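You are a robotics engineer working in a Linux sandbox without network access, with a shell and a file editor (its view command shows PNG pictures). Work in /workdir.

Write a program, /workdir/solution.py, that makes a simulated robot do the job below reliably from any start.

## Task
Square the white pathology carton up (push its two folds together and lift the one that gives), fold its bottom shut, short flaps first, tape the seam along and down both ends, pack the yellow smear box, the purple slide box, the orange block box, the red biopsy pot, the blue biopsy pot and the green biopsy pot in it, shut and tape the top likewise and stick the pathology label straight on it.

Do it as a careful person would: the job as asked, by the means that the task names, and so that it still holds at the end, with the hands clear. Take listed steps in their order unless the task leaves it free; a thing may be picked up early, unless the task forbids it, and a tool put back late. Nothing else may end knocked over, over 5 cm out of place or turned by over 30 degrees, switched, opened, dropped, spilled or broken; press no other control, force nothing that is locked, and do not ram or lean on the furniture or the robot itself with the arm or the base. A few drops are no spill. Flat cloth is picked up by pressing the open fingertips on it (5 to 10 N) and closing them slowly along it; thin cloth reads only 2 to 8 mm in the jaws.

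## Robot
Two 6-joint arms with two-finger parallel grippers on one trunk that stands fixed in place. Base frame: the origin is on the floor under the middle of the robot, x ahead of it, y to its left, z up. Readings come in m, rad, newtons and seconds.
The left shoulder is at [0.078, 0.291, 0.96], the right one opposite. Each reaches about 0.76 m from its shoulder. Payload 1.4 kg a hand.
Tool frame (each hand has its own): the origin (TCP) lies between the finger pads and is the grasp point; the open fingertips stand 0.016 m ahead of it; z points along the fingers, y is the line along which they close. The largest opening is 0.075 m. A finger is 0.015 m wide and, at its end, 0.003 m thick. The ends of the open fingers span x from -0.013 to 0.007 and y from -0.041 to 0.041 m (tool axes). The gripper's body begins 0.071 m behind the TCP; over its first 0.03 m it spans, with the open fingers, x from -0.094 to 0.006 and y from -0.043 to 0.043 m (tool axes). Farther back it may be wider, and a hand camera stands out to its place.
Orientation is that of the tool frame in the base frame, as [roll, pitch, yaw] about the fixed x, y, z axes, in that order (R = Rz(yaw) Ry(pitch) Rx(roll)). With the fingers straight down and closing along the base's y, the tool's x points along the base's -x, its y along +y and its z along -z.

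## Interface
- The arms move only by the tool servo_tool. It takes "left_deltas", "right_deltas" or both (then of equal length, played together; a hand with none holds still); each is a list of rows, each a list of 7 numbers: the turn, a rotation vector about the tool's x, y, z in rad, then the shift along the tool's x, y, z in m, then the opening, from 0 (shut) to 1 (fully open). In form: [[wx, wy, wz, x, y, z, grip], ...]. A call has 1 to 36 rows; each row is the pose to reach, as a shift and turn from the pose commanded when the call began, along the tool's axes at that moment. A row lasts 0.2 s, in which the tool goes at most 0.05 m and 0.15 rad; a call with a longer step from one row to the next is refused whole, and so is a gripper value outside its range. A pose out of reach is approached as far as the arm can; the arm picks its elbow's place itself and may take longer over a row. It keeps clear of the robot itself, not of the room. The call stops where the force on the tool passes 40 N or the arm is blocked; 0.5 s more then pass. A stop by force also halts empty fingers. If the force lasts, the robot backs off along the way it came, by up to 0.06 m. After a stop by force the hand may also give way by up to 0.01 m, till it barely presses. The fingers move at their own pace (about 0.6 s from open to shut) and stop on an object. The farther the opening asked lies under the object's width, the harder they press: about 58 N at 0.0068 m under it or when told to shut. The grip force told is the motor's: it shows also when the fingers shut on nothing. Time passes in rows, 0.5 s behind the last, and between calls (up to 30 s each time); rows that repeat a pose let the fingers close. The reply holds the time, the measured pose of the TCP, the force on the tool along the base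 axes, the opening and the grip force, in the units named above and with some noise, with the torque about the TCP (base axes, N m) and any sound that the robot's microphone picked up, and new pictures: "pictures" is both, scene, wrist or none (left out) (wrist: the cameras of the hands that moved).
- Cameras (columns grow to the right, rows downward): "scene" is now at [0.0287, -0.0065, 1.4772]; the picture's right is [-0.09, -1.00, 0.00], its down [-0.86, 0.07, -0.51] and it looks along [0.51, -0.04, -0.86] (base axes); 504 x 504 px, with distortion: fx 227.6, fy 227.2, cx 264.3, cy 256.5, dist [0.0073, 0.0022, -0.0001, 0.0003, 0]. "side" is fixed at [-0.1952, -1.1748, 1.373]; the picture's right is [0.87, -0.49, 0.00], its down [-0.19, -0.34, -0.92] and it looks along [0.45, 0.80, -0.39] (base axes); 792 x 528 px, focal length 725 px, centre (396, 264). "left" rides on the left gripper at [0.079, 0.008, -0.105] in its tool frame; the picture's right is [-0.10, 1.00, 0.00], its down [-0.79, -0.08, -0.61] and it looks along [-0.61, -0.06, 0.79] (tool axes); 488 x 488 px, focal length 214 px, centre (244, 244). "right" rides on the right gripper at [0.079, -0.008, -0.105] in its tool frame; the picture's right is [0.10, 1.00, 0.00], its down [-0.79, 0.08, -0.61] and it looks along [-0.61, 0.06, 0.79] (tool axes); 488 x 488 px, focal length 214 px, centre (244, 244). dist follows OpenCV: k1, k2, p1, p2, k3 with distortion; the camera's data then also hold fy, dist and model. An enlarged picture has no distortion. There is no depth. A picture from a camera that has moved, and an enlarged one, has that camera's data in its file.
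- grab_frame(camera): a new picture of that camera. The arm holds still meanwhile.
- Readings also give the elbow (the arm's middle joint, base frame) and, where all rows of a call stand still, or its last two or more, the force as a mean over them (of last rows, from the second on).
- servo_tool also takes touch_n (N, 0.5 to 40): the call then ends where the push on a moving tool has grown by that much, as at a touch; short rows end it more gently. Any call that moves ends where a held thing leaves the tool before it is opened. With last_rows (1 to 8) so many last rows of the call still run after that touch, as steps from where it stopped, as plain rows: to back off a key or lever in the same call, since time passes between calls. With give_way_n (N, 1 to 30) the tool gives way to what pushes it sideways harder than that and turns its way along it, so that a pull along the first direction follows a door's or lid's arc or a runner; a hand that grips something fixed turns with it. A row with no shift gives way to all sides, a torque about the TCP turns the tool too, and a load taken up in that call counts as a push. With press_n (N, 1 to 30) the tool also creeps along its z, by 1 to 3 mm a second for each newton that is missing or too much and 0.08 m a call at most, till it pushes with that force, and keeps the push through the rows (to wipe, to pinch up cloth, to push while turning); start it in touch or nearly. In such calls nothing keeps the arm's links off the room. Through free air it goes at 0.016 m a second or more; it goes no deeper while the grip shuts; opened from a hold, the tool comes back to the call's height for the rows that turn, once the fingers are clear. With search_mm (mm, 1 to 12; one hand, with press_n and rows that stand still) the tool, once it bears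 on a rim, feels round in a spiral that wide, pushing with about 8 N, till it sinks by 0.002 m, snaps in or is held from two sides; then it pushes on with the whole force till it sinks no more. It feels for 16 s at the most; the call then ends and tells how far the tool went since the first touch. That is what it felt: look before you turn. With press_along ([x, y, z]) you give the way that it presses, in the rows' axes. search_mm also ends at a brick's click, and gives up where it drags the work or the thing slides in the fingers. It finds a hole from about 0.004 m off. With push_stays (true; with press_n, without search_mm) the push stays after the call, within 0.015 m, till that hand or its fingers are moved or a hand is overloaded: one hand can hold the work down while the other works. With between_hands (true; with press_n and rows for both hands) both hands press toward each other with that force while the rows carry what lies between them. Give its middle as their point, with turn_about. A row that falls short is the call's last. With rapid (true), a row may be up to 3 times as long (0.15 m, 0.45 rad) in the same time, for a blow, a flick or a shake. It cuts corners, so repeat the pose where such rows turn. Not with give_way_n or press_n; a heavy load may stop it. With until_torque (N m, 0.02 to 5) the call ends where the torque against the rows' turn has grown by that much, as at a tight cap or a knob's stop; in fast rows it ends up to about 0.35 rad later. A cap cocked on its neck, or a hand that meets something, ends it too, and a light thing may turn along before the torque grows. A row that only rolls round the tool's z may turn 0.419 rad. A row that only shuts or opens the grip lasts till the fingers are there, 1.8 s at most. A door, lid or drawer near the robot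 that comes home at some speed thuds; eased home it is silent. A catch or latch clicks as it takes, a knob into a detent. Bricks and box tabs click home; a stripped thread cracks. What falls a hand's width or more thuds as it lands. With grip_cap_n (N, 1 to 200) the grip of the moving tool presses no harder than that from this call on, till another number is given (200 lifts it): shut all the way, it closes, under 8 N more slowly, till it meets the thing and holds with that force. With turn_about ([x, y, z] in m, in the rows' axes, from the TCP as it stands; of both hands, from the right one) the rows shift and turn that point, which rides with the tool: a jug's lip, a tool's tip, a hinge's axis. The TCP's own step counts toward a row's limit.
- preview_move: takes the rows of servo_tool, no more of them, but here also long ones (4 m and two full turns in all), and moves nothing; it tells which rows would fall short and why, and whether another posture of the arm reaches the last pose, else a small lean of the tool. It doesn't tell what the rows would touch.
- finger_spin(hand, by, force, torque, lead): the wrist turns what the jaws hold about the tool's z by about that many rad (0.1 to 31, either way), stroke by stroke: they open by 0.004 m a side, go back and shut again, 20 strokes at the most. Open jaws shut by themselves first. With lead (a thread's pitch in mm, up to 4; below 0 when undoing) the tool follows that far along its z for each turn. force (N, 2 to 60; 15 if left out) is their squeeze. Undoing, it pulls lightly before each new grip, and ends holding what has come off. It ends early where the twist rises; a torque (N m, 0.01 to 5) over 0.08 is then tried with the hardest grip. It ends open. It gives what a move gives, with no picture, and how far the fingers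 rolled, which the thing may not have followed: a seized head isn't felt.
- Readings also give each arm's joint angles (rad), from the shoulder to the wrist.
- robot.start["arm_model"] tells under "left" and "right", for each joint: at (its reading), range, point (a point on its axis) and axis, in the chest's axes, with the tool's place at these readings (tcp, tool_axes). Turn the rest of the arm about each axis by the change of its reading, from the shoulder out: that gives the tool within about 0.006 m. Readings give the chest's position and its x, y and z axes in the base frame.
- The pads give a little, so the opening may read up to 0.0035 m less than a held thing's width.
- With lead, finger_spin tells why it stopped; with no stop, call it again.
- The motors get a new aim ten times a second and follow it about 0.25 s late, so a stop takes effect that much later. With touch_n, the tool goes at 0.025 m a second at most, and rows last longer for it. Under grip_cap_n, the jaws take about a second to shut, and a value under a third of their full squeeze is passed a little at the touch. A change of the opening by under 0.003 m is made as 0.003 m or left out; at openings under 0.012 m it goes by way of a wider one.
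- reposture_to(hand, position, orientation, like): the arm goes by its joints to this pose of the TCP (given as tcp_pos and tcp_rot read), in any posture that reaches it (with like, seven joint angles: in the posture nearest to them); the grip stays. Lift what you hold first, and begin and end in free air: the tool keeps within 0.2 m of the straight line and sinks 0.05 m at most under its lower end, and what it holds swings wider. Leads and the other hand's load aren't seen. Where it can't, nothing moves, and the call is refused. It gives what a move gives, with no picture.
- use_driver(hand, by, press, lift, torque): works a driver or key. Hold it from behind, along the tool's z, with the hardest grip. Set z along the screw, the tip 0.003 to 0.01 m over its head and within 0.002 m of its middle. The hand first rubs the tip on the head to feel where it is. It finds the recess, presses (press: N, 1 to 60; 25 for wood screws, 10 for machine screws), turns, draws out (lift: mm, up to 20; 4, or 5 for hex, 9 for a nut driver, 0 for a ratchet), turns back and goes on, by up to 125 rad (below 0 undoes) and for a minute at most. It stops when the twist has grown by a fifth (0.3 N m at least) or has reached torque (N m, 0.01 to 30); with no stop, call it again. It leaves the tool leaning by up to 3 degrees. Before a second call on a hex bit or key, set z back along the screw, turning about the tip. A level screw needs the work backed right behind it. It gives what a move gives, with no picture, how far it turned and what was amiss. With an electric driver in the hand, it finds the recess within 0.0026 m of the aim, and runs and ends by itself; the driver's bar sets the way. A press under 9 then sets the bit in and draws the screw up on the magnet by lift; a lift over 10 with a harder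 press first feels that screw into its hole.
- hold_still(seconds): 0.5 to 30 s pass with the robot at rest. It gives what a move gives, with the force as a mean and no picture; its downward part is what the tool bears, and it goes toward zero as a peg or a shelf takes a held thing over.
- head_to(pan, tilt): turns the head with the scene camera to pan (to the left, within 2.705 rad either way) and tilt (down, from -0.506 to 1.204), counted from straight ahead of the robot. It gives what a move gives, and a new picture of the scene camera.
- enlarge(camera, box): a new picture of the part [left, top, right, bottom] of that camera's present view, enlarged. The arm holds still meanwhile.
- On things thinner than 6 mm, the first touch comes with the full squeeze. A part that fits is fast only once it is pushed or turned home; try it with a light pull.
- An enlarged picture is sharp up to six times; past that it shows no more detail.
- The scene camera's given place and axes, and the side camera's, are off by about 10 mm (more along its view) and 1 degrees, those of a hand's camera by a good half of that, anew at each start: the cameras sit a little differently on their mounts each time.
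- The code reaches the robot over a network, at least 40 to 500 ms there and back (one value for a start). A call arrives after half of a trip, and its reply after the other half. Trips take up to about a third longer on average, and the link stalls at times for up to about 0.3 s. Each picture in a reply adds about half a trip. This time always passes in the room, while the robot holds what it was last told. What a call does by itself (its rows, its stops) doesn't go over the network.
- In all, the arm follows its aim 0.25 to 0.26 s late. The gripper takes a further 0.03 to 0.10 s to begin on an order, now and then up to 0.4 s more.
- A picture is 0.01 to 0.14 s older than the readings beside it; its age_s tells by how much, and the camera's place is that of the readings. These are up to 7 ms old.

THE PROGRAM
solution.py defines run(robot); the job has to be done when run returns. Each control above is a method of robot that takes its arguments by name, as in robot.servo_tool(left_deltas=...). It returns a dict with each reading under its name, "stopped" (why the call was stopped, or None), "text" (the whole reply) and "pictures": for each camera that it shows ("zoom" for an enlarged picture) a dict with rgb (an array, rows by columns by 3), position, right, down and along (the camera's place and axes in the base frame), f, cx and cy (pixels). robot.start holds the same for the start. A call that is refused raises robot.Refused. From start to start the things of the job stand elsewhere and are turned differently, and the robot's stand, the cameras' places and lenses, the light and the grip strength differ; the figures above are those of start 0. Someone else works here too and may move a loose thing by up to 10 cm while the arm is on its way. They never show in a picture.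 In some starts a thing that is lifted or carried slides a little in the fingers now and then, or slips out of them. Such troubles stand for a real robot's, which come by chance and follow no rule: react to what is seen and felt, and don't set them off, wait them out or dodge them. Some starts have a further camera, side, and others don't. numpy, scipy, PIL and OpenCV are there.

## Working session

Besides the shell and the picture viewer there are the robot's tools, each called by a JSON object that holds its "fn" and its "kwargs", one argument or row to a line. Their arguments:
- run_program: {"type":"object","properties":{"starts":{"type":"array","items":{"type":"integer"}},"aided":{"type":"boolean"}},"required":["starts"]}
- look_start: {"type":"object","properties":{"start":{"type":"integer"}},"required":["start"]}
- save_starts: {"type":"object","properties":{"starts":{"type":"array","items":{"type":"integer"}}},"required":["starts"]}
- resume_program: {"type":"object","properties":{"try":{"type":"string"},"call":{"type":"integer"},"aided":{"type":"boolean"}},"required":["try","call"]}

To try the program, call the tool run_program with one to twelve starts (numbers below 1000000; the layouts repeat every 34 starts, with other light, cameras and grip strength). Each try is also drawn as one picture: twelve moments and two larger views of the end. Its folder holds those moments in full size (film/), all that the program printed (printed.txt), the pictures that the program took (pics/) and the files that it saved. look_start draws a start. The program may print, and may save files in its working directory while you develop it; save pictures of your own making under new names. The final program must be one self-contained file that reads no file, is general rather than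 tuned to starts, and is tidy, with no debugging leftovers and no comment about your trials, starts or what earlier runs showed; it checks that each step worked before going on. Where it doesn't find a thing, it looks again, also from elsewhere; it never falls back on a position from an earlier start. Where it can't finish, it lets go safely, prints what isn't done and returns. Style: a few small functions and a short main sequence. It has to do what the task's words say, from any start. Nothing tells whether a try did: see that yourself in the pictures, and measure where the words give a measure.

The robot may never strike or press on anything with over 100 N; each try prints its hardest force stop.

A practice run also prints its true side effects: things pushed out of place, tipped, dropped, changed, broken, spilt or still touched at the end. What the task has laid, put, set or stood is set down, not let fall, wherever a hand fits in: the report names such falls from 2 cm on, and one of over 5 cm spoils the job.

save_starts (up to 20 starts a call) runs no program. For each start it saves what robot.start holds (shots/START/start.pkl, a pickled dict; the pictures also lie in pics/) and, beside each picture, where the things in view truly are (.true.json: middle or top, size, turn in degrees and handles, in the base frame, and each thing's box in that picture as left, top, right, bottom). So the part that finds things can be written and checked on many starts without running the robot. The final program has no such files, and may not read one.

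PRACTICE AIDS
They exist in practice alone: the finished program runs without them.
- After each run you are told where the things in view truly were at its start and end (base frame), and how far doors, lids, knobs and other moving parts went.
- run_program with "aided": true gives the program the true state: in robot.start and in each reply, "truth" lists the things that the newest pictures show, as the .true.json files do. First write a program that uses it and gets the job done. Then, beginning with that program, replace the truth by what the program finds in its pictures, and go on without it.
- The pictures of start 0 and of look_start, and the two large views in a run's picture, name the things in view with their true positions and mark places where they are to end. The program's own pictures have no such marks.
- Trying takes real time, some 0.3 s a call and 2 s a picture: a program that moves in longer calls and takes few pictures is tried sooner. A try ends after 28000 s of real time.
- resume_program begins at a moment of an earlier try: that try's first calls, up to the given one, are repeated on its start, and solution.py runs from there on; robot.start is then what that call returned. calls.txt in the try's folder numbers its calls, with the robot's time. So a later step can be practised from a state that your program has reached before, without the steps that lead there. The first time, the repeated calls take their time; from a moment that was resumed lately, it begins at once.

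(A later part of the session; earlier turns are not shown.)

```bash
cd /workdir && cat src/b_scene.py | sed -n 330,620p
```

```text
                yield [view.search(wire, *hint) for hint in hints(view)]

        def fits(guess):
            view = self.look(wire(guess)[0].mean((0, 1)), size)
            for span, swing, doubt in ((0.028, 9, 0), (0.09, 24, 0.12)):
                values, seen, found = fit(wire, view.search(wire, guess, span, swing), [0.01, 0.01, 4, *spread], [view], (7, 4, 3))
                dev("fit", name, view, wire, values, seen, found)
                share, values = check(view, values, found.sum() / (seen.sum() + 4))
                yield share - doubt, values
                if share > 0.78:
                    break

        for group in guesses():
            share, values = max((result for guess in group for result in fits(guess)), key=lambda result: result[0], default=(0, None))
            if share > least:
                return values
        raise Unseen(f'the {name} is not seen')

    def find_flat(self):
        def hints(view):
            plan = self.plan(view, TABLE)
            return [(np.r_[p, 0, 0], 0.06, 90) for p in self.patches(pale(plan) & (plan.max(-1) > 140) & self.near, 0.25)]

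        def check(view, values, share):
            if self.box is None:
                ways = [values, values + [0, 0, 180, 0]]
                values = min(ways, key=lambda way: view.sample(view.tone, view.project(flat_wire(way)[0][::3].reshape(2, 4, 3).mean(1))).sum())
            elif share < 0.9 and self.pried:
                fits = [fit(flat_wire, view.search(flat_wire, np.r_[self.box.values, gape], 0.1, 24), [0.01, 0.01, 4, 0.2 + min(gape, 4)], [view], (7, 4, 3))
                        for gape in (0, 5, 10, 16, 24, 33, 44, 56, 70)]
                values, seen, found = max(fits, key=lambda result: 2 * result[2].sum() - result[1].sum())
                dev("fit", "gape", view, flat_wire, values, seen, found)
                share = found.sum() / (seen.sum() + 4)
            return share, values

        values = self.locate('flat carton', flat_wire, 0.55, self.box and np.r_[self.box.values, self.gape], hints, 0.65, check, [0.2 + min(self.gape, 4)])
        self.gape = values[3] * (values[3] > 2)
        return self.expect_box(Pose(values, wrap(values[2]), TABLE))

    def find_box(self, *doubtful, least=0.6):
        """The squared carton, with its skew and the angles of its flaps; the doubtful flaps are looked for at every angle."""
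        height = self.box.top[2]
        guess = np.r_[self.box.values, self.skew, self.flaps]

        def wire(values):
            return carton_wire(values, height)

        def hints(view):
            middles = [view.on_level(view.project(np.r_[p, TABLE]), (height + TABLE) / 2 + 0.02)
                       for p in self.patches(pale(self.plan(view, TABLE)) & (self.free > 0), 0.2)]
            return [(np.r_[p[:2], guess[2:]], 0.08, 87) for p in middles[:2]] + [(guess, 0.11, 45)]

        def check(view, values, share):
            for k in 4 + np.array(doubtful if share > 0.6 else range(-1, 4), int):
                tried = np.arange(-36, 37, 2) if k == 3 else np.arange(-18, 20 if height == LYING else 110, 3)
                part = slice(None) if k == 3 else slice(8 * k - 32, 8 * k - 29)
                scores = [view.support(*wire(np.r_[values[:k], a, values[k + 1:]]), part) for a in tried]
                values[k] = tried[np.argmax((np.array(scores) + 3) * (1 + (k > 3) * np.exp(-((tried - guess[k]) / 12) ** 2)))]
            values, seen, found = fit(wire, values, [0.005, 0.005, 2, 2, 3, 3, 3, 3], [view], (4, 3))
            dev("fit", "carton2", view, wire, values, seen, found)
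            return found.sum() / (seen.sum() + 10) * (self.lookup(self.free, values) > 0.02), values

        if self.taped and height != LYING:
            with contextlib.suppress(Unseen):
                values = self.locate('taped carton', lambda values: taped_wire(values, height), 0.46, guess, hints, 0.68, spread=[1] * 5)
                return self.expect_box(Pose(values, values[2], height), 0, SHUT)
        values = self.locate('carton', wire, 0.46, guess, hints, least, check, (3, 6, 6, 6, 6))
        return self.expect_box(Pose(values, values[2], height), values[3], values[4:])

    def shows_box(self, box, flaps):
        """Whether the carton is found this way up, with its flaps about so."""
        self.expect_box(box, 0, flaps)
        with contextlib.suppress(Trouble):
            self.find_box(least=0.67)
            return np.abs(self.flaps - flaps).max() < 35
        return False

    def shows_tape(self):
        """Whether tape lies along the seam and down the end that faces the camera."""
        box = self.find_box()
        view, across = self.look(box.top, 0.4), [-0.012, 0, 0.012]
        parts = grid(across, np.linspace(-0.1, 0.1, 21), [0.003]), grid(across, [0.112], np.linspace(-0.025, -0.006, 8))
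        shares = [self.coloured(view, box.spread(points), TAPE_HUE) for points in parts]
        dev('tape', view, shares)
        self.taped = shares[0] > 0.3
        return shares[0] > 0.75 and shares[1] > 0.5

    def box_close_up(self):
        return self.close_up(self.hand_view('left'), lambda values: carton_wire(np.r_[values, self.skew, self.flaps], self.box.top[2]), self.box)

    def expect_box(self, box, skew=0, flaps=(0, 0, 0, 0)):
        self.box, self.skew, self.flaps = box, skew, np.array(flaps, float)
        standing = 0.08, 0.113, -0.18, 0.004 + 0.076 * cosd(min(flaps))
        self.bot.things['carton'] = box.block(*{TABLE: (0.127, 0.186, 0, 0.012 + 0.15 * sind(self.gape)), LYING: (0.127, 0.113, -0.16, 0.003)}.get(box.top[2], standing))
        return box

    def expect_flap(self, flap, angle):
        self.flaps[flap] = angle
        self.expect_box(self.box, self.skew, self.flaps)

    def find_gun(self):
        def hints(view):
            hubs = self.patches(hued(self.plan(view, TABLE + 0.057), 0), 0.06)
            return [(np.r_[hub - (yawed(a) @ [0.128, 0.026, 0])[:2], a], 0.05, 24) for hub in list(hubs)[:1]
                    for a in [max(range(-180, 180, 6), key=lambda a: self.coloured(view, Pose(hub, a, TABLE + 0.04).spread(patch(0.06, 0.008) - [0.12, 0.026, 0]), 0))]]

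        def check(view, values, share):
            return share * (self.coloured(view, Pose(values, values[2], TABLE + 0.042).spread(patch(0.05, 0.006)), 0) > 0.4), values

        values = self.locate('tape gun', gun_wire, 0.42, self.gun and self.gun.values, hints, 0.6, check)
        return self.expect_gun(Pose(values, values[2], TABLE + 0.029))

    def sight_gun(self, place, axes):
        """Where the middle of the held gun's handle is in the tool's axes, and how the gun's axes lie in them."""
        arm = self.bot.arm['right']

        def hold(values):
            lie = axes.T @ turn(values[3:])
            return axes.T @ values[:3] - place * lie[:, 0], lie

        def wire(values):
            middle, lie = hold(values)
            return [arm.pos + (middle + part @ lie.T) @ arm.rot.T for part in held_gun_wire()]

        with arm.bare():
            view = self.look(wire(np.zeros(6))[0].mean((0, 1)), 0.4)
        fits = [fit(wire, (along, 0, depth, 0, droop, 0), [0.005, 0.004, 0.006, 0.02, 0.06, 0.025], [view], (12, 8, 6, 4, 3))
                for along, depth, droop in grid([-0.012, 0, 0.012], [-0.02, -0.007, 0.007, 0.02], [-0.05, 0.08, 0.2])]
        values, seen, found = max(fits, key=lambda result: result[2].sum())
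        dev('fit', 'held', view, wire, values, seen, found)
        if found.sum() < 0.5 * (seen.sum() + 4):
            raise Trouble('the tape gun is not in the hand')
        return hold(values)

    def expect_gun(self, gun):
        self.gun = gun
        self.bot.things.update(gun_blocks(gun))
        return gun

    def find_label(self):
        def hints(view):
            return [(np.r_[p, 0], 0.08, 180) for p in self.patches(self.plan(view, TABLE + 0.06).max(-1) < 80, 0.15)]

        values = self.locate('label', label_wire, 0.42, self.label and self.label.values, hints, 0.65)
        return self.expect_label(Pose(values, values[2], TABLE + 0.075))

    def sight_label(self, tip, along, slope):
        """By how much the label in the hand is shifted and turned from hanging straight from the tip at this slope; nought if it is not seen."""
        axes = frame(cosd(slope) * along - sind(slope) * Z, np.cross(Z, along))
        side = np.array([(0.038, up, ahead) for ahead, up in ((-0.015, -0.0015), (0.023, 0.002), (0.061, 0.002), (0.099, 0))])
        rim = outline(np.vstack([side, side[::-1] * [-1, 1, 1]]))

        def wire(values):
            return tip + values[:3] + rim @ (turn(values[3:]) @ axes).T, NO_PANELS

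        view = self.look(tip + 0.04 * axes[:, 2], 0.3)
        fits = [fit(wire, np.r_[shift, 0, 0, 0], [0.006] * 3 + [0.05] * 3, [view], (14, 9, 6, 4, 3)) for shift in grid(*[[-0.007, 0, 0.007]] * 2, [0])]
        values, seen, found = max(fits, key=lambda result: result[2].sum())
        dev('fit', 'held', view, wire, values, seen, found)
        return values.reshape(2, 3) * (found.sum() > 0.7 * (seen.sum() + 4))

    def shows_label(self):
        """Whether the label lies on its feeder."""
        view, points = self.look(self.label.top, 0.3), self.label.spread(patch(0.04, 0.03))
        white = view.sample(view.rgb, view.project(points))[view.shows(points)].min(-1) > 110
        dev('say', 'white', white.sum(), len(white))
        return white.sum() > 0.4 * (len(white) + 4)

    def find_stuck_label(self):
        """The label on the carton. Its edges count twice over the tape, where they are plainest."""
        box = self.find_box()
        guess = box.moved(-0.034, 0, 0.0025, 90)

        def wire(values):
            whole, on_tape = (outline(rectangle((0, half - 0.038, 0), (0.057, 0, 0), (0, half, 0))) for half in (0.038, 0.01))
            return placed(values, guess.top[2], np.vstack([whole, on_tape[[0, 1, 3]]]))

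        values = self.locate('stuck label', wire, 0.25, guess.values, lambda view: [], 0.65)
        return Pose(values, values[2], guess.top[2])

    def expect_label(self, label):
        self.label, self.bot.things['feeder'] = label, label.moved(0.015, 0).block(0.07, 0.06, -0.075, 0)
        return label

    def item_patches(self, view, name, size):
        """The places where a wide picture shows a thing's colour."""
        hue, top = ITEMS[name][0], TRAY + self.sizes[name][2]
        mask = tinted(self.plan(view, top), hue, 0.2) & self.near
        return self.patches(mask & (distance(self.GRID + top * Z, self.gun.moved(0.09, 0.016).block(0.155, 0.063, -1, 1)) > 0.02), size)

    def find_item(self, name):
        hue, size = ITEMS[name]

        def hints(view):
            return [(np.r_[p, 0], 0.024, 90 * (size[0] > size[1])) for p in self.item_patches(view, name, size[1] + 0.01)]

        def check(view, values, share):
            faces = [Pose(values, values[2], TRAY + z).spread(0.45 * patch(*size[:2])) for z in (size[2], 0)]
            return share * (max(self.coloured(view, face, hue) for face in faces) > 0.25), values

        values = self.locate(name, lambda values: item_wire(values, size), 0.36, None, hints, 0.52, check)
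        return self.expect_item(name, Pose(values, values[2] * (size[0] > size[1]), TRAY + size[2]))

    def item_close_up(self, name):
        """A thing's pose from the left hand's camera, which also tells where its neighbours stand now."""
        view, found = self.hand_view('left'), {}
        for other, size in self.sizes.items():
            top = self.items[other].top
            if other == name or other in self.bot.things and np.linalg.norm(top - self.items[name].top) < 0.13 and view.shows(top[None])[0]:
                found[other] = self.close_up(view, lambda values: item_wire(values, size), self.items[other])
                self.bot.things[other] = item_block(found[other] or self.items[other], size)
        return found[name]

    def colour_cloud(self, views, place, hue):
        """The points of the space round a place, outside the carton, that have a hue in the most pictures."""
        line = np.arange(-0.1, 0.1, 0.004)
        points = np.r_[place, TABLE] + grid(line, line, np.arange(0.002, 0.1, 0.004))
        points, votes = points[distance(points, self.bot.things['carton']) > 0.002], 0
        for view in views:
            brush = cv2.getStructuringElement(cv2.MORPH_ELLIPSE, (round(0.036 / view.pixel_size(points.mean(0))) | 1,) * 2)
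            mask = cv2.morphologyEx(cv2.medianBlur(tinted(view.rgb, hue, 0.3).astype(np.uint8), 3), cv2.MORPH_CLOSE, brush)
            columns, rows = np.clip(view.project(points).round().astype(int), 0, len(mask) - 1).T
            votes = votes + np.where(view.shows(points), mask[rows, columns], 0.7)
        return points[votes > max(votes.max() - 0.5, 0.72 * len(views))]

    def fit_item(self, views, cloud, size):
        """The middle and axes of a box whose colour fills the cloud, or of a pot whose cap does; None if there is none."""
        if size[0] == size[1]:
            starts = [(cloud.mean(0) - 0.015 * up, frame(up, np.array([1, 2, 3]))) for up in (Z, -Z, *circle(0, 1, count=12))]
        else:
            along = np.linalg.eigh(np.cov(cloud.T))[1][:, 2]
            starts = [(cloud.mean(0), frame(along, Z) @ yawed(a) @ turn([0, -np.pi / 2, 0])) for a in range(0, 180, 20)]
        results = []
        for middle, axes in starts:
            def wire(values):
                return [middle + values[:3] + part @ (turn(values[3:]) @ axes).T for part in item_model(size)]

            values, seen, found = fit(wire, np.zeros(6), [0.005] * 3 + [0.2] * 3, views, (7, 5, 4, 3, 3))
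            if found.sum() > 0.6 * (seen.sum() + 10) and wire(values)[0][..., 2].min() > TABLE - 0.008:
                results.append((2 * found.sum() - seen.sum(), middle + values[:3], turn(values[3:]) @ axes))
        dev('lie', views, cloud, size, results)
        return max(results, key=lambda result: result[0])[1:] if results else None

    def sight_item(self, name):
        """The middle and axes of a thing that may lie any way: the left hand looks round each patch of its colour, and round its last place."""
        self.bot.park()
        last = self.items[name].top
        places = sorted(self.item_patches(self.look((last + self.box.top) / 2, 1), name, 0.025), key=lambda p: np.linalg.norm(p - last[:2]))
        for place in (*places, last[:2]):
            views = [view for view, _ in self.look_round('left', np.r_[place, TRAY], 5)]
            cloud = self.colour_cloud(views, place, ITEMS[name][0])
            lie = len(cloud) > 10 and self.fit_item(views, cloud, ITEMS[name][1])
            if lie:
                return lie
        raise Unseen(f'the {name} is not seen')

    def expect_item(self, name, item):
        self.items[name], self.bot.things[name] = item, item_block(item, self.sizes[name])
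        return item

    def coloured(self, view, points, hue):
        """How many of the points that show have this hue."""
        seen = view.shows(points)
        return tinted(view.sample(view.rgb, view.project(points)), hue, 0.12)[seen].sum() / (seen.sum() + 4)

    def survey(self):
        """Find the table, the things of the job, and what else stands on it."""
        view = self.look([0.45, 0, TABLE], 1.8, 0)
        plan = self.plan(view, TABLE)
        green = cv2.morphologyEx((hued(plan, 155, 28, 0.1) & ~hued(plan, 155, 28, 0.4)).astype(np.uint8), cv2.MORPH_OPEN, np.ones((3, 3)))
        parts = cv2.connectedComponents(green)[1]
        green = (parts == 1 + np.bincount(parts.ravel())[1:].argmax()).astype(np.uint8)
        self.table = cv2.fillConvexPoly(np.zeros_like(green), cv2.convexHull(cv2.findNonZero(green)), 1) > 0
        self.near = self.GRID[..., 0] < 0.72
        self.find_flat()
        self.home = self.find_gun()
        self.find_label()
        self.stands = [self.find_item(name) for name in ITEMS]
        for name in ('carton', *GUN):
            centre, axes, half = self.bot.things[name]
            corners = centre + (np.array(list(np.ndindex(2, 2, 2))) * 2 - 1) * (half + (0.006 if name == 'carton' else 0.016)) @ axes.T
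            cv2.fillConvexPoly(green, cv2.convexHull(self.cells(view.on_level(view.project(corners), TABLE))[:, ::-1].copy()), 1)
        self.free = self.depth(cv2.morphologyEx(green, cv2.MORPH_CLOSE, np.ones((3, 3))) | ~self.table)
        self.inside = self.depth(self.table)
```

{"fn": "run_program", "kwargs": {
  "starts": [1005,53,1009,1010,1006,6],
  "aided": true
}}

```text
start 1005: the program ran to its end; ended at 70 s after 46 calls; force stops 0; side effects: none; picture: runs/118_start1005/film.png
truly, at the start (base frame, m): white pathology carton middle [0.349, 0.121, 0.742], turned -107.0 degrees; yellow smear box middle [0.321, 0.368, 0.755], turned -2.0 degrees; white pathology carton inside top [0.306, 0.135, 0.818], turned -107.0 degrees; purple slide box middle [0.334, 0.538, 0.759], turned -1.0 degrees; orange block box middle [0.328, 0.453, 0.761], turned -8.0 degrees; red biopsy pot middle [0.429, 0.53, 0.765], turned -4.0 degrees; blue biopsy pot middle [0.422, 0.446, 0.765], turned -4.0 degrees; green biopsy pot middle [0.416, 0.361, 0.765], turned -4.0 degrees; pathology label middle [0.309, -0.401, 0.815], turned -117.0 degrees; white pathology carton back wall middle [0.304, -0.022, 0.751], turned to 178.0 degrees (shut 90.0, open 0.0); white pathology carton back bottom flap middle [0.219, 0.005, 0.751], turned to 0.0 degrees (shut 90.0, open 0.0); white pathology carton back top flap middle [0.389, -0.048, 0.751], turned to 0.0 degrees (shut 90.0, open 0.0); white pathology carton front bottom flap middle [0.264, 0.148, 0.742], turned to 0.0 degrees (shut 90.0, open 0.0); specimen tray middle [0.368, 0.45, 0.746], turned -4.0 degrees; white pathology carton left wall middle [0.359, 0.155, 0.748], turned to 2.0 degrees (shut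 90.0, open 0.0); white pathology carton left bottom flap middle [0.278, 0.18, 0.748], turned to 0.0 degrees (shut 90.0, open 0.0)
truly, at the end (base frame, m): white pathology carton middle [0.349, 0.121, 0.742], turned -107.0 degrees; yellow smear box middle [0.321, 0.368, 0.755], turned -2.0 degrees; white pathology carton inside top [0.306, 0.135, 0.818], turned -107.0 degrees; purple slide box middle [0.334, 0.538, 0.759], turned -1.0 degrees; orange block box middle [0.328, 0.453, 0.761], turned -8.0 degrees; red biopsy pot middle [0.429, 0.53, 0.765], turned -4.0 degrees; blue biopsy pot middle [0.422, 0.446, 0.765], turned -4.0 degrees; green biopsy pot middle [0.416, 0.361, 0.765], turned -4.0 degrees; pathology label middle [0.309, -0.401, 0.815], turned -117.0 degrees; label feeder middle [0.332, -0.413, 0.777], turned -117.0 degrees; specimen tray middle [0.368, 0.45, 0.746], turned -4.0 degrees; pink patient top middle [0.607, -0.453, 0.784], its own corners (two of the hem, then the upper outer ends) [[0.616, -0.547, 0.744], [0.588, -0.443, 0.742], [0.736, -0.534, 0.752], [0.548, -0.522, 0.741]], the middle of its top edge [0.64, -0.343, 0.744], 12% lying open; red tape gun middle [0.385, -0.223, 0.769], turned 2.0 degrees
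truly, parts that move: white pathology carton back wall turns from 90 (shut) to 0 (open) degrees: 178 at the start, 178 to 178 on the way, 178 at the end; white pathology carton back bottom flap turns from 90 (shut) to 0 (open) degrees: 0 at the start, 0 to 0 on the way, 0 at the end; white pathology carton back top flap turns from 90 (shut) to 0 (open) degrees: 0 at the start, 0 to 0 on the way, 0 at the end; white pathology carton front bottom flap turns from 90 (shut) to 0 (open) degrees: 0 at the start, 0 to 0 on the way, 0 at the end; white pathology carton left wall turns from 90 (shut) to 0 (open) degrees: 2 at the start, 2 to 2 on the way, 2 at the end; white pathology carton left bottom flap turns from 90 (shut) to 0 (open) degrees: 0 at the start, 0 to 0 on the way, 0 at the end; white pathology carton front top flap turns from 90 (shut) to 0 (open) degrees: 0 at the start, 0 to 0 on the way, 0 at the end
FAIL survey survey:2259 survey:1252 find_lab:1119 locate:992 the label is not seen call 46

start 53: the program ran to its end; ended at 600 s after 352 calls; force stops 0; side effects: none; picture: runs/118_start53/film.png
truly, at the start (base frame, m): white pathology carton middle [0.349, 0.121, 0.742], turned -107.0 degrees; yellow smear box middle [0.321, 0.368, 0.755], turned -2.0 degrees; white pathology carton inside top [0.306, 0.135, 0.818], turned -107.0 degrees; purple slide box middle [0.334, 0.538, 0.759], turned -1.0 degrees; orange block box middle [0.328, 0.453, 0.761], turned -8.0 degrees; red biopsy pot middle [0.429, 0.53, 0.765], turned -4.0 degrees; blue biopsy pot middle [0.422, 0.446, 0.765], turned -4.0 degrees; green biopsy pot middle [0.416, 0.361, 0.765], turned -4.0 degrees; pathology label middle [0.309, -0.401, 0.815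], turned -117.0 degrees; white pathology carton back wall middle [0.304, -0.022, 0.751], turned to 178.0 degrees (shut 90.0, open 0.0); white pathology carton back bottom flap middle [0.219, 0.005, 0.751], turned to 0.0 degrees (shut 90.0, open 0.0); white pathology carton front bottom flap middle [0.264, 0.148, 0.742], turned to 0.0 degrees (shut 90.0, open 0.0); white pathology carton back top flap middle [0.389, -0.048, 0.751], turned to 0.0 degrees (shut 90.0, open 0.0); white pathology carton left bottom flap middle [0.278, 0.18, 0.748], turned to 0.0 degrees (shut 90.0, open 0.0); white pathology carton left wall middle [0.359, 0.155, 0.748], turned to 2.0 degrees (shut 90.0, open 0.0); white pathology carton front top flap middle [0.433, 0.095, 0.742], turned to 0.0 degrees (shut 90.0, open 0.0)
truly, at the end (base frame, m): white pathology carton middle [0.338, -0.041, 0.866], turned -70.0 degrees; yellow smear box middle [0.321, 0.368, 0.755], turned -2.0 degrees; white pathology carton inside top [0.41, -0.015, 0.911], turned -70.0 degrees; purple slide box middle [0.334, 0.538, 0.759], turned -1.0 degrees; orange block box middle [0.328, 0.453, 0.761], turned -8.0 degrees; red biopsy pot middle [0.429, 0.53, 0.765], turned -4.0 degrees; blue biopsy pot middle [0.422, 0.446, 0.765], turned -4.0 degrees; green biopsy pot middle [0.416, 0.361, 0.765], turned -4.0 degrees; pathology label middle [0.309, -0.401, 0.815], turned -117.0 degrees; label feeder middle [0.332, -0.413, 0.777], turned -117.0 degrees; specimen tray middle [0.368, 0.45, 0.746], turned -4.0 degrees; pink patient top middle [0.607, -0.453, 0.784], its own corners (two of the hem, then the upper outer ends) [[0.616, -0.547, 0.744], [0.588, -0.443, 0.742], [0.736, -0.534, 0.752], [0.548, -0.522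, 0.741]], the middle of its top edge [0.64, -0.343, 0.744], 12% lying open
truly, parts that move: white pathology carton back wall turns from 90 (shut) to 0 (open) degrees: 178 at the start, 45 to 178 on the way, 89.8 at the end; white pathology carton back bottom flap turns from 90 (shut) to 0 (open) degrees: 0 at the start, -9 to 1.5 on the way, 1.1 at the end; white pathology carton front bottom flap turns from 90 (shut) to 0 (open) degrees: 0 at the start, 0 to 0.1 on the way, 0.1 at the end; white pathology carton back top flap turns from 90 (shut) to 0 (open) degrees: 0 at the start, 0 to 1.7 on the way, 1.7 at the end; white pathology carton left bottom flap turns from 90 (shut) to 0 (open) degrees: 0 at the start, 0 to 0 on the way, 0 at the end; white pathology carton left wall turns from 90 (shut) to 0 (open) degrees: 2 at the start, 2 to 135 on the way, 90.2 at the end; white pathology carton front top flap turns from 90 (shut) to 0 (open) degrees: 0 at the start, 0 to 1.2 on the way, 1.2 at the end; white pathology carton left top flap turns from 90 (shut) to 0 (open) degrees: 0 at the start, 0 to 0 on the way, 0 at the end
   NOTE 161 square ["right hand out of reach, approached as far as the arm can: row 7 (row 7: the arm would meet the robot's body; short by 0.009 m and 0.035 rad)"]
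   NOTE 340 labeltest ["right hand out of reach, approached as far as the arm can: row 1 (row 1: the arm would meet the robot's body; short by 0.006 m and 0.017 rad)"]
FAIL labeltest labeltes:2313 shows_la:1139 look:837 view:155 view:823 setting an array element with a sequence. The requested array has an inhomogeneous shape after 1 dimensions. The detected shape was (2,) + inhomogeneous part. call 352

start 1009: the program ran to its end; ended at 350 s after 256 calls; force stops 0; side effects: lab label is still touched; picture: runs/118_start1009/film.png
truly, at the start (base frame, m): white pathology carton middle [0.52, -0.032, 0.742], turned -91.0 degrees; yellow smear box middle [0.471, 0.225, 0.755], turned -12.0 degrees; white pathology carton inside top [0.476, -0.031, 0.818], turned -91.0 degrees; purple slide box middle [0.511, 0.39, 0.759], turned -11.0 degrees; orange block box middle [0.491, 0.308, 0.761], turned -18.0 degrees; red biopsy pot middle [0.604, 0.368, 0.765], turned -14.0 degrees; blue biopsy pot middle [0.584, 0.285, 0.765], turned -14.0 degrees; green biopsy pot middle [0.564, 0.203, 0.765], turned -14.0 degrees; pathology label middle [0.492, -0.554, 0.815], turned -81.0 degrees; white pathology carton front bottom flap middle [0.432, -0.03, 0.742], turned to 0.0 degrees (shut 90.0, open 0.0); white pathology carton left bottom flap middle [0.436, 0.005, 0.748], turned to 0.0 degrees (shut 90.0, open 0.0); white pathology carton back bottom flap middle [0.429, -0.18, 0.751], turned to 0.0 degrees (shut 90.0, open 0.0); white pathology carton right bottom flap middle [0.432, -0.215, 0.744], turned to -0.0 degrees (shut 90.0, open 0.0); white pathology carton left wall middle [0.521, 0.003, 0.748], turned to 2.0 degrees (shut 90.0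, open 0.0); white pathology carton back wall middle [0.517, -0.182, 0.751], turned to 178.0 degrees (shut 90.0, open 0.0); white pathology carton right wall middle [0.517, -0.217, 0.744], turned to 2.0 degrees (shut 90.0, open 0.0)
truly, at the end (base frame, m): white pathology carton middle [0.369, -0.108, 0.866], turned -27.0 degrees; yellow smear box middle [0.471, 0.225, 0.755], turned -12.0 degrees; white pathology carton inside top [0.404, -0.04, 0.911], turned -27.0 degrees; purple slide box middle [0.511, 0.39, 0.759], turned -11.0 degrees; orange block box middle [0.491, 0.308, 0.761], turned -18.0 degrees; red biopsy pot middle [0.604, 0.368, 0.765], turned -14.0 degrees; blue biopsy pot middle [0.584, 0.285, 0.765], turned -14.0 degrees; green biopsy pot middle [0.564, 0.203, 0.765], turned -14.0 degrees; pathology label middle [0.258, -0.575, 0.947], turned -56.0 degrees; label feeder middle [0.518, -0.55, 0.777], turned -81.0 degrees
truly, parts that move: white pathology carton front bottom flap turns from 90 (shut) to 0 (open) degrees: 0 at the start, 0 to 0 on the way, 0 at the end; white pathology carton left bottom flap turns from 90 (shut) to 0 (open) degrees: 0 at the start, 0 to 0 on the way, -0 at the end; white pathology carton back bottom flap turns from 90 (shut) to 0 (open) degrees: 0 at the start, -14.2 to 3.6 on the way, -1.1 at the end; white pathology carton right bottom flap turns from 90 (shut) to 0 (open) degrees: -0 at the start, -0 to -0 on the way, 0 at the end; white pathology carton left wall turns from 90 (shut) to 0 (open) degrees: 2 at the start, 2 to 135 on the way, 84.6 at the end; white pathology carton back wall turns from 90 (shut) to 0 (open) degrees: 178 at the start, 45 to 178 on the way, 95.4 at the end; white pathology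 carton right wall turns from 90 (shut) to 0 (open) degrees: 2 at the start, 2 to 135 on the way, 84.6 at the end; white pathology carton left top flap turns from 90 (shut) to 0 (open) degrees: 0 at the start, 0 to 0 on the way, 0 at the end
FAIL labeltest labeltes:2313 shows_la:1139 look:837 view:155 view:823 setting an array element with a sequence. The requested array has an inhomogeneous shape after 1 dimensions. The detected shape was (2,) + inhomogeneous part. call 256

start 1010: the program ran to its end; ended at 428 s after 255 calls; force stops 0; side effects: lab label is still touched; picture: runs/118_start1010/film.png
truly, at the start (base frame, m): white pathology carton middle [0.483, 0.048, 0.742], turned -67.0 degrees; yellow smear box middle [0.364, 0.457, 0.755], turned -93.0 degrees; white pathology carton inside top [0.442, 0.03, 0.818], turned -67.0 degrees; purple slide box middle [0.534, 0.443, 0.759], turned -92.0 degrees; orange block box middle [0.449, 0.45, 0.761], turned -99.0 degrees; red biopsy pot middle [0.526, 0.348, 0.765], turned -95.0 degrees; blue biopsy pot middle [0.441, 0.355, 0.765], turned -95.0 degrees; green biopsy pot middle [0.356, 0.363, 0.765], turned -95.0 degrees; pathology label middle [0.399, -0.506, 0.815], turned -104.0 degrees; white pathology carton left bottom flap middle [0.391, 0.047, 0.748], turned to 0.0 degrees (shut 90.0, open 0.0); white pathology carton front bottom flap middle [0.401, 0.013, 0.742], turned to 0.0 degrees (shut 90.0, open 0.0); white pathology carton left wall middle [0.469, 0.08, 0.748], turned to 2.0 degrees (shut 90.0, open 0.0); white pathology carton back bottom flap middle [0.459, -0.125, 0.751], turned to 0.0 degrees (shut 90.0, open 0.0); white pathology carton right bottom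 flap middle [0.477, -0.156, 0.744], turned to -0.0 degrees (shut 90.0, open 0.0); specimen tray middle [0.446, 0.41, 0.746], turned -95.0 degrees; white pathology carton back wall middle [0.541, -0.09, 0.751], turned to 178.0 degrees (shut 90.0, open 0.0)
truly, at the end (base frame, m): white pathology carton middle [0.333, -0.02, 0.866], turned -70.0 degrees; yellow smear box middle [0.364, 0.457, 0.755], turned -93.0 degrees; white pathology carton inside top [0.405, 0.006, 0.911], turned -70.0 degrees; purple slide box middle [0.534, 0.443, 0.759], turned -92.0 degrees; orange block box middle [0.449, 0.45, 0.761], turned -99.0 degrees; red biopsy pot middle [0.526, 0.348, 0.765], turned -95.0 degrees; blue biopsy pot middle [0.441, 0.355, 0.765], turned -95.0 degrees; green biopsy pot middle [0.356, 0.363, 0.765], turned -95.0 degrees; pathology label middle [0.256, -0.575, 0.941], turned -55.0 degrees; label feeder middle [0.424, -0.512, 0.777], turned -104.0 degrees; specimen tray middle [0.446, 0.41, 0.746], turned -95.0 degrees; red tape gun middle [0.487, -0.355, 0.769], turned -2.0 degrees
truly, parts that move: white pathology carton left bottom flap turns from 90 (shut) to 0 (open) degrees: 0 at the start, 0 to 0 on the way, 0 at the end; white pathology carton front bottom flap turns from 90 (shut) to 0 (open) degrees: 0 at the start, 0 to 0 on the way, 0 at the end; white pathology carton left wall turns from 90 (shut) to 0 (open) degrees: 2 at the start, 2 to 135 on the way, 86.5 at the end; white pathology carton back bottom flap turns from 90 (shut) to 0 (open) degrees: 0 at the start, -17.7 to 0 on the way, -3.9 at the end; white pathology carton right bottom flap turns from 90 (shut) to 0 (open) degrees: -0 at the start, -0 to -0 on the way, -0 at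 the end; white pathology carton back wall turns from 90 (shut) to 0 (open) degrees: 178 at the start, 45 to 178 on the way, 93.5 at the end; white pathology carton left top flap turns from 90 (shut) to 0 (open) degrees: 0 at the start, 0 to 0 on the way, 0 at the end; white pathology carton front top flap turns from 90 (shut) to 0 (open) degrees: 0 at the start, 0 to 0 on the way, 0 at the end
FAIL labeltest labeltes:2313 shows_la:1139 look:837 view:155 view:823 setting an array element with a sequence. The requested array has an inhomogeneous shape after 1 dimensions. The detected shape was (2,) + inhomogeneous part. call 255

start 1006: the program ran to its end; ended at 531 s after 321 calls; force stops 0; side effects: lab label is still touched; picture: runs/118_start1006/film.png
truly, at the start (base frame, m): white pathology carton middle [0.36, 0.17, 0.742], turned -90.0 degrees; yellow smear box middle [0.254, 0.549, 0.755], turned -93.0 degrees; white pathology carton inside top [0.315, 0.17, 0.818], turned -90.0 degrees; purple slide box middle [0.423, 0.533, 0.759], turned -92.0 degrees; orange block box middle [0.339, 0.541, 0.761], turned -99.0 degrees; red biopsy pot middle [0.414, 0.438, 0.765], turned -95.0 degrees; blue biopsy pot middle [0.33, 0.446, 0.765], turned -95.0 degrees; green biopsy pot middle [0.245, 0.454, 0.765], turned -95.0 degrees; pathology label middle [0.364, -0.34, 0.815], turned -90.0 degrees; white pathology carton back bottom flap middle [0.271, 0.02, 0.751], turned to 0.0 degrees (shut 90.0, open 0.0); white pathology carton back wall middle [0.36, 0.02, 0.751], turned to 178.0 degrees (shut 90.0, open 0.0); specimen tray middle [0.335, 0.501, 0.746], turned -95.0 degrees; white pathology carton front bottom flap middle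 [0.271, 0.17, 0.742], turned to 0.0 degrees (shut 90.0, open 0.0); white pathology carton back top flap middle [0.449, 0.02, 0.751], turned to 0.0 degrees (shut 90.0, open 0.0); white pathology carton left bottom flap middle [0.275, 0.205, 0.748], turned to 0.0 degrees (shut 90.0, open 0.0); white pathology carton left wall middle [0.36, 0.205, 0.748], turned to 2.0 degrees (shut 90.0, open 0.0)
truly, at the end (base frame, m): white pathology carton middle [0.339, -0.01, 0.866], turned -71.0 degrees; yellow smear box middle [0.254, 0.549, 0.755], turned -93.0 degrees; white pathology carton inside top [0.412, 0.015, 0.911], turned -71.0 degrees; purple slide box middle [0.423, 0.533, 0.759], turned -92.0 degrees; orange block box middle [0.339, 0.541, 0.761], turned -99.0 degrees; red biopsy pot middle [0.414, 0.438, 0.765], turned -95.0 degrees; blue biopsy pot middle [0.33, 0.446, 0.765], turned -95.0 degrees; green biopsy pot middle [0.245, 0.454, 0.765], turned -95.0 degrees; pathology label middle [0.264, -0.58, 0.951], turned -55.0 degrees; specimen tray middle [0.335, 0.501, 0.746], turned -95.0 degrees; label feeder middle [0.39, -0.34, 0.777], turned -90.0 degrees; pink patient top middle [0.607, -0.403, 0.784], its own corners (two of the hem, then the upper outer ends) [[0.616, -0.497, 0.744], [0.588, -0.393, 0.742], [0.736, -0.484, 0.752], [0.548, -0.472, 0.741]], the middle of its top edge [0.64, -0.293, 0.744], 12% lying open
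truly, parts that move: white pathology carton back bottom flap turns from 90 (shut) to 0 (open) degrees: 0 at the start, -23.7 to 0 on the way, -7 at the end; white pathology carton back wall turns from 90 (shut) to 0 (open) degrees: 178 at the start, 45 to 178 on the way, 89.6 at the end; white pathology carton front bottom flap turns from 90 (shut) to 0 (open) degrees: 0 at the start, 0 to 0 on the way, 0 at the end; white pathology carton back top flap turns from 90 (shut) to 0 (open) degrees: 0 at the start, 0 to 0 on the way, 0 at the end; white pathology carton left bottom flap turns from 90 (shut) to 0 (open) degrees: 0 at the start, 0 to 0 on the way, 0 at the end; white pathology carton left wall turns from 90 (shut) to 0 (open) degrees: 2 at the start, 2 to 135 on the way, 90.4 at the end; white pathology carton left top flap turns from 90 (shut) to 0 (open) degrees: 0 at the start, 0 to 0 on the way, 0 at the end; white pathology carton front top flap turns from 90 (shut) to 0 (open) degrees: 0 at the start, 0 to 0 on the way, 0 at the end
FAIL labeltest labeltes:2313 shows_la:1139 look:837 view:155 view:823 setting an array element with a sequence. The requested array has an inhomogeneous shape after 1 dimensions. The detected shape was (2,) + inhomogeneous part. call 321

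start 6: the program ran to its end; ended at 398 s after 304 calls; force stops 0; side effects: lab label is still touched; picture: runs/118_start6/film.png
truly, at the start (base frame, m): white pathology carton middle [0.451, 0.075, 0.742], turned -72.0 degrees; yellow smear box middle [0.339, 0.296, 0.755], turned -10.0 degrees; white pathology carton inside top [0.409, 0.061, 0.818], turned -72.0 degrees; purple slide box middle [0.373, 0.462, 0.759], turned -9.0 degrees; orange block box middle [0.356, 0.379, 0.761], turned -16.0 degrees; red biopsy pot middle [0.466, 0.443, 0.765], turned -12.0 degrees; blue biopsy pot middle [0.449, 0.36, 0.765], turned -12.0 degrees; green biopsy pot middle [0.432, 0.277, 0.765], turned -12.0 degrees; pathology label middle [0.416, -0.459, 0.815], turned -75.0 degrees; white pathology carton front bottom flap middle [0.367, 0.047, 0.742], turned to 0.0 degrees (shut 90.0, open 0.0); white pathology carton left bottom flap middle [0.359, 0.082, 0.748], turned to 0.0 degrees (shut 90.0, open 0.0); white pathology carton back bottom flap middle [0.413, -0.095, 0.751], turned to 0.0 degrees (shut 90.0, open 0.0); white pathology carton left wall middle [0.44, 0.108, 0.748], turned to 2.0 degrees (shut 90.0, open 0.0); white pathology carton back wall middle [0.498, -0.068, 0.751], turned to 178.0 degrees (shut 90.0, open 0.0); specimen tray middle [0.395, 0.371, 0.746], turned -12.0 degrees; white pathology carton left top flap middle [0.521, 0.135, 0.748], turned to 0.0 degrees (shut 90.0, open 0.0)
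truly, at the end (base frame, m): white pathology carton middle [0.335, -0.029, 0.866], turned -71.0 degrees; yellow smear box middle [0.339, 0.296, 0.755], turned -10.0 degrees; white pathology carton inside top [0.407, -0.005, 0.911], turned -71.0 degrees; purple slide box middle [0.373, 0.462, 0.759], turned -9.0 degrees; orange block box middle [0.356, 0.379, 0.761], turned -16.0 degrees; red biopsy pot middle [0.466, 0.443, 0.765], turned -12.0 degrees; blue biopsy pot middle [0.449, 0.36, 0.765], turned -12.0 degrees; green biopsy pot middle [0.432, 0.277, 0.765], turned -12.0 degrees; pathology label middle [0.258, -0.574, 0.948], turned -55.0 degrees; label feeder middle [0.441, -0.452, 0.777], turned -75.0 degrees; specimen tray middle [0.395, 0.371, 0.746], turned -12.0 degrees; red tape gun middle [0.432, -0.27, 0.769], turned -12.0 degrees
truly, parts that move: white pathology carton front bottom flap turns from 90 (shut) to 0 (open) degrees: 0 at the start, 0 to 0.1 on the way, 0.1 at the end; white pathology carton left bottom flap turns from 90 (shut) to 0 (open) degrees: 0 at the start, 0 to 0 on the way, 0 at the end; white pathology carton back bottom flap turns from 90 (shut) to 0 (open) degrees: 0 at the start, -13.6 to 2.8 on the way, 0.1 at the end; white pathology carton left wall turns from 90 (shut) to 0 (open) degrees: 2 at the start, 2 to 135 on the way, 90.1 at the end; white pathology carton back wall turns from 90 (shut) to 0 (open) degrees: 178 at the start, 45 to 178 on the way, 89.9 at the end; white pathology carton left top flap turns from 90 (shut) to 0 (open) degrees: 0 at the start, 0 to 0 on the way, 0 at the end; white pathology carton front top flap turns from 90 (shut) to 0 (open) degrees: 0 at the start, 0 to 0 on the way, 0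 at the end; white pathology carton back top flap turns from 90 (shut) to 0 (open) degrees: 0 at the start, 0 to 0 on the way, 0 at the end
FAIL labeltest labeltes:2313 shows_la:1139 look:837 view:155 view:823 setting an array element with a sequence. The requested array has an inhomogeneous shape after 1 dimensions. The detected shape was (2,) + inhomogeneous part. call 304
```

```bash
cd /workdir && cat runs/118_start1005/log.txt | cut -c1-200 | head -60; ls runs/118_start1005; cat src/b_eyes.py
```

```text
   fit 0 flat car 0.86/135 [327 50 -17 0] 
   fit 1 flat car 0.55/132 [385 260 -15 0] 
   fit 2 flat car 0.52/132 [386 260 -16 0] 
   fit 3 flat car 0.43/130 [374 -361 -90 0] 
   fit 4 flat car 0.42/130 [374 -360 -90 0] 
   fit 5 tape gun 0.99/151 [294 -244 3] 
   fit 6 label 0.32/114 [1020 -440 -16] 
   fit 7 label 0.32/111 [1079 -460 -16] 
   fit 8 label 0.41/128 [1036 -58 163] 
   fit 9 label 0.50/125 [1021 -47 172] 
   fit 10 label 0.22/112 [933 -637 -125] 
   fit 11 label 0.24/112 [936 -668 -126] 
   fit 12 label 0.26/138 [954 462 -90] 
   fit 13 label 0.27/129 [1035 468 -81] 
   fit 14 label 0.37/116 [408 554 -126] 
   fit 15 label 0.47/140 [386 481 -111] 
   fit 16 label 0.02/130 [610 528 -123] 
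   fit 17 label 0.23/113 [532 590 -130] 
   fit 18 label 0.25/116 [972 -446 71] 
   fit 19 label 0.29/126 [1001 -458 73] 
   fit 20 label 0.52/128 [641 -441 160] 
   fit 21 label 0.49/136 [614 -408 162] 
   fit 22 label 0.50/135 [627 -470 70] 
   fit 23 label 0.51/130 [598 -441 46] 
FAIL survey survey:2259 survey:1252 find_lab:1119 locate:992 the label is not seen call 46
calls.txt
film
film.png
joints.pkl
log.txt
p000_fit_flat.pkl
p000_fit_flat.png
p001_fit_flat.pkl
p001_fit_flat.png
p002_fit_flat.pkl
p002_fit_flat.png
p003_fit_flat.pkl
p003_fit_flat.png
p004_fit_flat.pkl
p004_fit_flat.png
p005_fit_tape.pkl
p005_fit_tape.png
p006_fit_label.pkl
p006_fit_label.png
p007_fit_label.pkl
p007_fit_label.png
p008_fit_label.pkl
p008_fit_label.png
p009_fit_label.pkl
p009_fit_label.png
p010_fit_label.pkl
p010_fit_label.png
p011_fit_label.pkl
p011_fit_label.png
p012_fit_label.pkl
p012_fit_label.png
p013_fit_label.pkl
p013_fit_label.png
p014_fit_label.pkl
p014_fit_label.png
p015_fit_label.pkl
p015_fit_label.png
p016_fit_label.pkl
p016_fit_label.png
p017_fit_label.pkl
p017_fit_label.png
p018_fit_label.pkl
p018_fit_label.png
p019_fit_label.pkl
p019_fit_label.png
p020_fit_label.pkl
p020_fit_label.png
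p021_fit_label.pkl
p021_fit_label.png
p022_fit_label.pkl
p022_fit_label.png
p023_fit_label.pkl
p023_fit_label.png
pics
printed.txt
solution.py
trace.txt


# ---------------------------------------------------------------- pictures

BASE = np.zeros(3), np.eye(3)


def outline(*polygons):
    """The sides of polygons, as segments."""
    return np.concatenate([np.stack([p, np.roll(p, -1, 0)], 1) for p in map(np.asarray, polygons)])


def rectangle(centre, a, b):
    return np.asarray(centre) + np.array([[-1, -1], [1, -1], [1, 1], [-1, 1]]) @ np.array([a, b])


def circle(centre, radius, axes=np.eye(3), count=24):
    angles = np.arange(count) * 360 / count
    return centre + radius * np.column_stack([cosd(angles), sind(angles)]) @ axes.T[:2]


class View:
    """A picture and its camera. mount is the camera's own shift and turn; blind holds the spheres that cover the arms."""

    def __init__(self, picture, mount, blind=beads(), carrier=BASE):
        p, R = carrier
        self.given = R.T @ (picture['position'] - p), R.T @ np.column_stack([picture[k] for k in ('right', 'down', 'along')])
        self.focal = np.array([picture['f'], picture.get('fy', picture['f'])])
        self.centre = np.array([picture['cx'], picture['cy']]) - 0.5
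        self.rgb, self.blind = picture['rgb'].astype(np.float32), blind
        self.tone = cv2.GaussianBlur(np.log(self.rgb + 15), (0, 0), 0.8)
        self.place(mount, carrier)

    def place(self, mount, carrier=BASE):
        (eye, axes), (p, R) = self.given, carrier
        self.eye, self.axes = p + R @ (eye + axes @ mount[:3]), R @ axes @ turn(mount[3:])

    def project(self, points):
        local = (points - self.eye) @ self.axes
        return self.centre + self.focal * local[..., :2] / local[..., 2:]

    def on_level(self, pixels, z):
        rays = np.concatenate([(pixels - self.centre) / self.focal, np.ones(np.shape(pixels)[:-1] + (1,))], -1) @ self.axes.T
        return self.eye + rays * (z - self.eye[2]) / rays[..., 2:]

    def pixel_size(self, point):
        return (point - self.eye) @ self.axes[:, 2] / self.focal[0]

    def sample(self, image, pixels, border=cv2.BORDER_REPLICATE):
        flat = pixels.reshape(len(pixels), -1, 2).astype(np.float32)
        return cv2.remap(image, flat, None, cv2.INTER_LINEAR, borderMode=border).reshape(pixels.shape[:-1] + image.shape[2:])

    def shows(self, points, panels=np.zeros((0, 4, 3))):
        """Which points lie in the picture, and behind neither an arm nor one of these parallelograms."""
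        pixels, rays = self.project(points), points - self.eye
        seen = ((pixels > 3) & (pixels < np.array(self.rgb.shape[1::-1]) - 4)).all(-1) & (rays @ self.axes[:, 2] > 0.03)
        far, spheres = np.linalg.norm(rays, axis=1)[:, None], self.blind[:, :3] - self.eye
        along = rays @ spheres.T / far
        seen &= ~(((spheres ** 2).sum(1) - along ** 2 < self.blind[:, 3] ** 2) & (along > 0.04) & (along < far + self.blind[:, 3])).any(1)
        for corner, a, _, b in panels:
            basis = np.linalg.inv(np.column_stack([a - corner, b - corner, unit(np.cross(a - corner, b - corner))]))
            start, step = basis @ (self.eye - corner), rays @ basis.T
            t = -start[2] / step[:, 2]
            hit = start[:2] + t[:, None] * step[:, :2]
            seen &= ~((t > 0) & (t < 1 - 0.004 / far[:, 0]) & ((hit > -0.01) & (hit < 1.01)).all(1))
        return seen

    def marks(self, segments, panels):
        """Visible places on the segments: their segment, how far along it they lie, and the normal in the picture."""
        ends = self.project(segments)
        runs = ends[:, 1] - ends[:, 0]
        lengths = np.linalg.norm(runs, axis=1) + 1e-9
        counts = np.ceil(lengths.clip(0, 900) / 9).astype(int)
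        index = np.repeat(np.arange(len(segments)), counts)
        share = np.concatenate([(np.arange(n) + 0.5) / n for n in counts])[:, None]
        seen = self.shows(between(segments, index, share), panels)
        return index[seen], share[seen], (runs / lengths[:, None])[index[seen]] @ np.array([[0, 1], [-1, 0]])

    def edges(self, pixels, normals, reach):
        """For each place, how many pixels along its normal the best edge lies, and how strong that is."""
        steps = np.arange(-reach - 2, reach + 3)
        across = pixels[:, None] + steps[:, None] * normals[:, None]
        profile = np.mean([self.sample(self.tone, across + k * normals[:, None, ::-1] * [1, -1]) for k in (-2, 0, 2)], 0)
        slope = np.linalg.norm(profile[:, 2:] - profile[:, :-2], axis=-1)
        before, here, after = slope[:, :-2], slope[:, 1:-1], slope[:, 2:]
        best = ((here >= before) * (here >= after) * np.sqrt(here) * np.exp(-(steps[2:-2] / reach) ** 2)).argmax(1)
        before, here, after = (a[np.arange(len(best)), best] for a in (before, here, after))
        peak = (here >= before) & (here >= after)
        return best - reach + peak * 0.5 * (after - before) / (np.abs(2 * here - before - after) + 1e-6), here * peak

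    def support(self, segments, panels, part):
        """How many places on a part of a wire model lie on clear edges, less half of those that do not."""
        index, share, normals = self.marks(segments[part], panels)
        if not len(index):
            return 0
        strength = self.edges(self.project(between(segments[part], index, share)), normals, 2)[1]
        return (np.clip(strength / 0.15, 0, 1.2) - 0.2).sum()

    def search(self, shape, guess, span, swing):
        """The place (x, y, angle, ...) within span and swing of the guess where most of a wire model lies on edges."""
        step = max(0.004, span / 24)
        blur = step / max(self.pixel_size(np.r_[guess[:2], 0.8]), 2e-4)
        dx, dy = (cv2.Sobel(self.tone, -1, *order) / 4 for order in ((1, 0), (0, 1)))
        maps = [np.clip(np.linalg.norm(dx * cosd(a) + dy * sind(a), axis=-1) / 0.08 - 0.4, 0, 1) *
                (np.linalg.norm(dx * cosd(a) + dy * sind(a), axis=-1) > 1.8 * np.linalg.norm(dx * sind(a) - dy * cosd(a), axis=-1))
                for a in range(0, 180, 15)]
        maps = np.array([cv2.GaussianBlur(cv2.dilate(cv2.medianBlur(m.astype(np.float32), 3), np.ones((1 + int(blur),) * 2)), (0, 0), blur / 2) for m in maps])
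        maps[:, [0, -1]] = maps[:, :, [0, -1]] = 0
        line = np.arange(-span, span + step / 2, step)
        shifts = np.stack(np.meshgrid(line, line, [0]), -1).reshape(-1, 1, 3)
        found = []
        for angle in guess[2] + np.arange(-swing, swing + 1, 3):
            values = np.r_[guess[:2], angle, guess[3:]]
            segments, panels = shape(values)
            index, share, normals = self.marks(segments, panels)
            pixels = np.clip(self.project(between(segments, index, share) + shifts).round().astype(int), 0, np.array(maps.shape[:0:-1]) - 1)
            scores = maps[np.round(bearing(normals.T) / 15).astype(int) % 12, pixels[..., 1], pixels[..., 0]].sum(1) / (len(index) + 20)
            values[:2] += shifts[scores.argmax(), 0, :2]
            found.append((scores.max(), values))
        return max(found, key=lambda pair: pair[0])[1]


def between(segments, index, share):
    return segments[index, 0] * (1 - share) + segments[index, 1] * share


def fit(shape, guess, spread, views, reaches=(10, 6, 4, 3)):
    """Draw a wire model onto the edges in the views. Gives its values, and for each segment its places seen and those found."""
    values, spread = np.array(guess, float), np.array(spread, float)
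    for reach in reaches:
        segments, panels = shape(values)
        marks = [(view, *view.marks(segments, panels)) for view in views]
        marks = [mark for mark in marks if len(mark[1])]
        if not marks:
            return values, np.zeros(len(segments)), np.zeros(len(segments))
        wanted, strength = np.hstack([view.edges(view.project(between(segments, i, s)), n, reach) for view, i, s, n in marks])

        def across(x):
            segments = shape(x)[0]
            return np.concatenate([(view.project(between(segments, i, s)) * n).sum(1) for view, i, s, n in marks])

        slopes = np.column_stack([across(values + 0.01 * d) - across(values - 0.01 * d) for d in np.diag(spread)]) / 0.02
        trust, step = np.clip(strength / 0.06 - 0.5, 0, 1), np.zeros(len(values))
        for scale in np.geomspace(reach, reach / 4, 6):
            weighted = slopes.T * trust / (1 + ((wanted - slopes @ step) / scale) ** 2) ** 2 / 4
            step = np.linalg.solve(weighted @ slopes + np.eye(len(step)), weighted @ wanted + (guess - values) / spread)
        values = values + step * spread
    index = np.concatenate([mark[1] for mark in marks])
    found = (trust > 0.2) & (np.abs(wanted - slopes @ step) < 2)
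    return values, np.bincount(index, minlength=len(segments)), np.bincount(index, found, len(segments))
```

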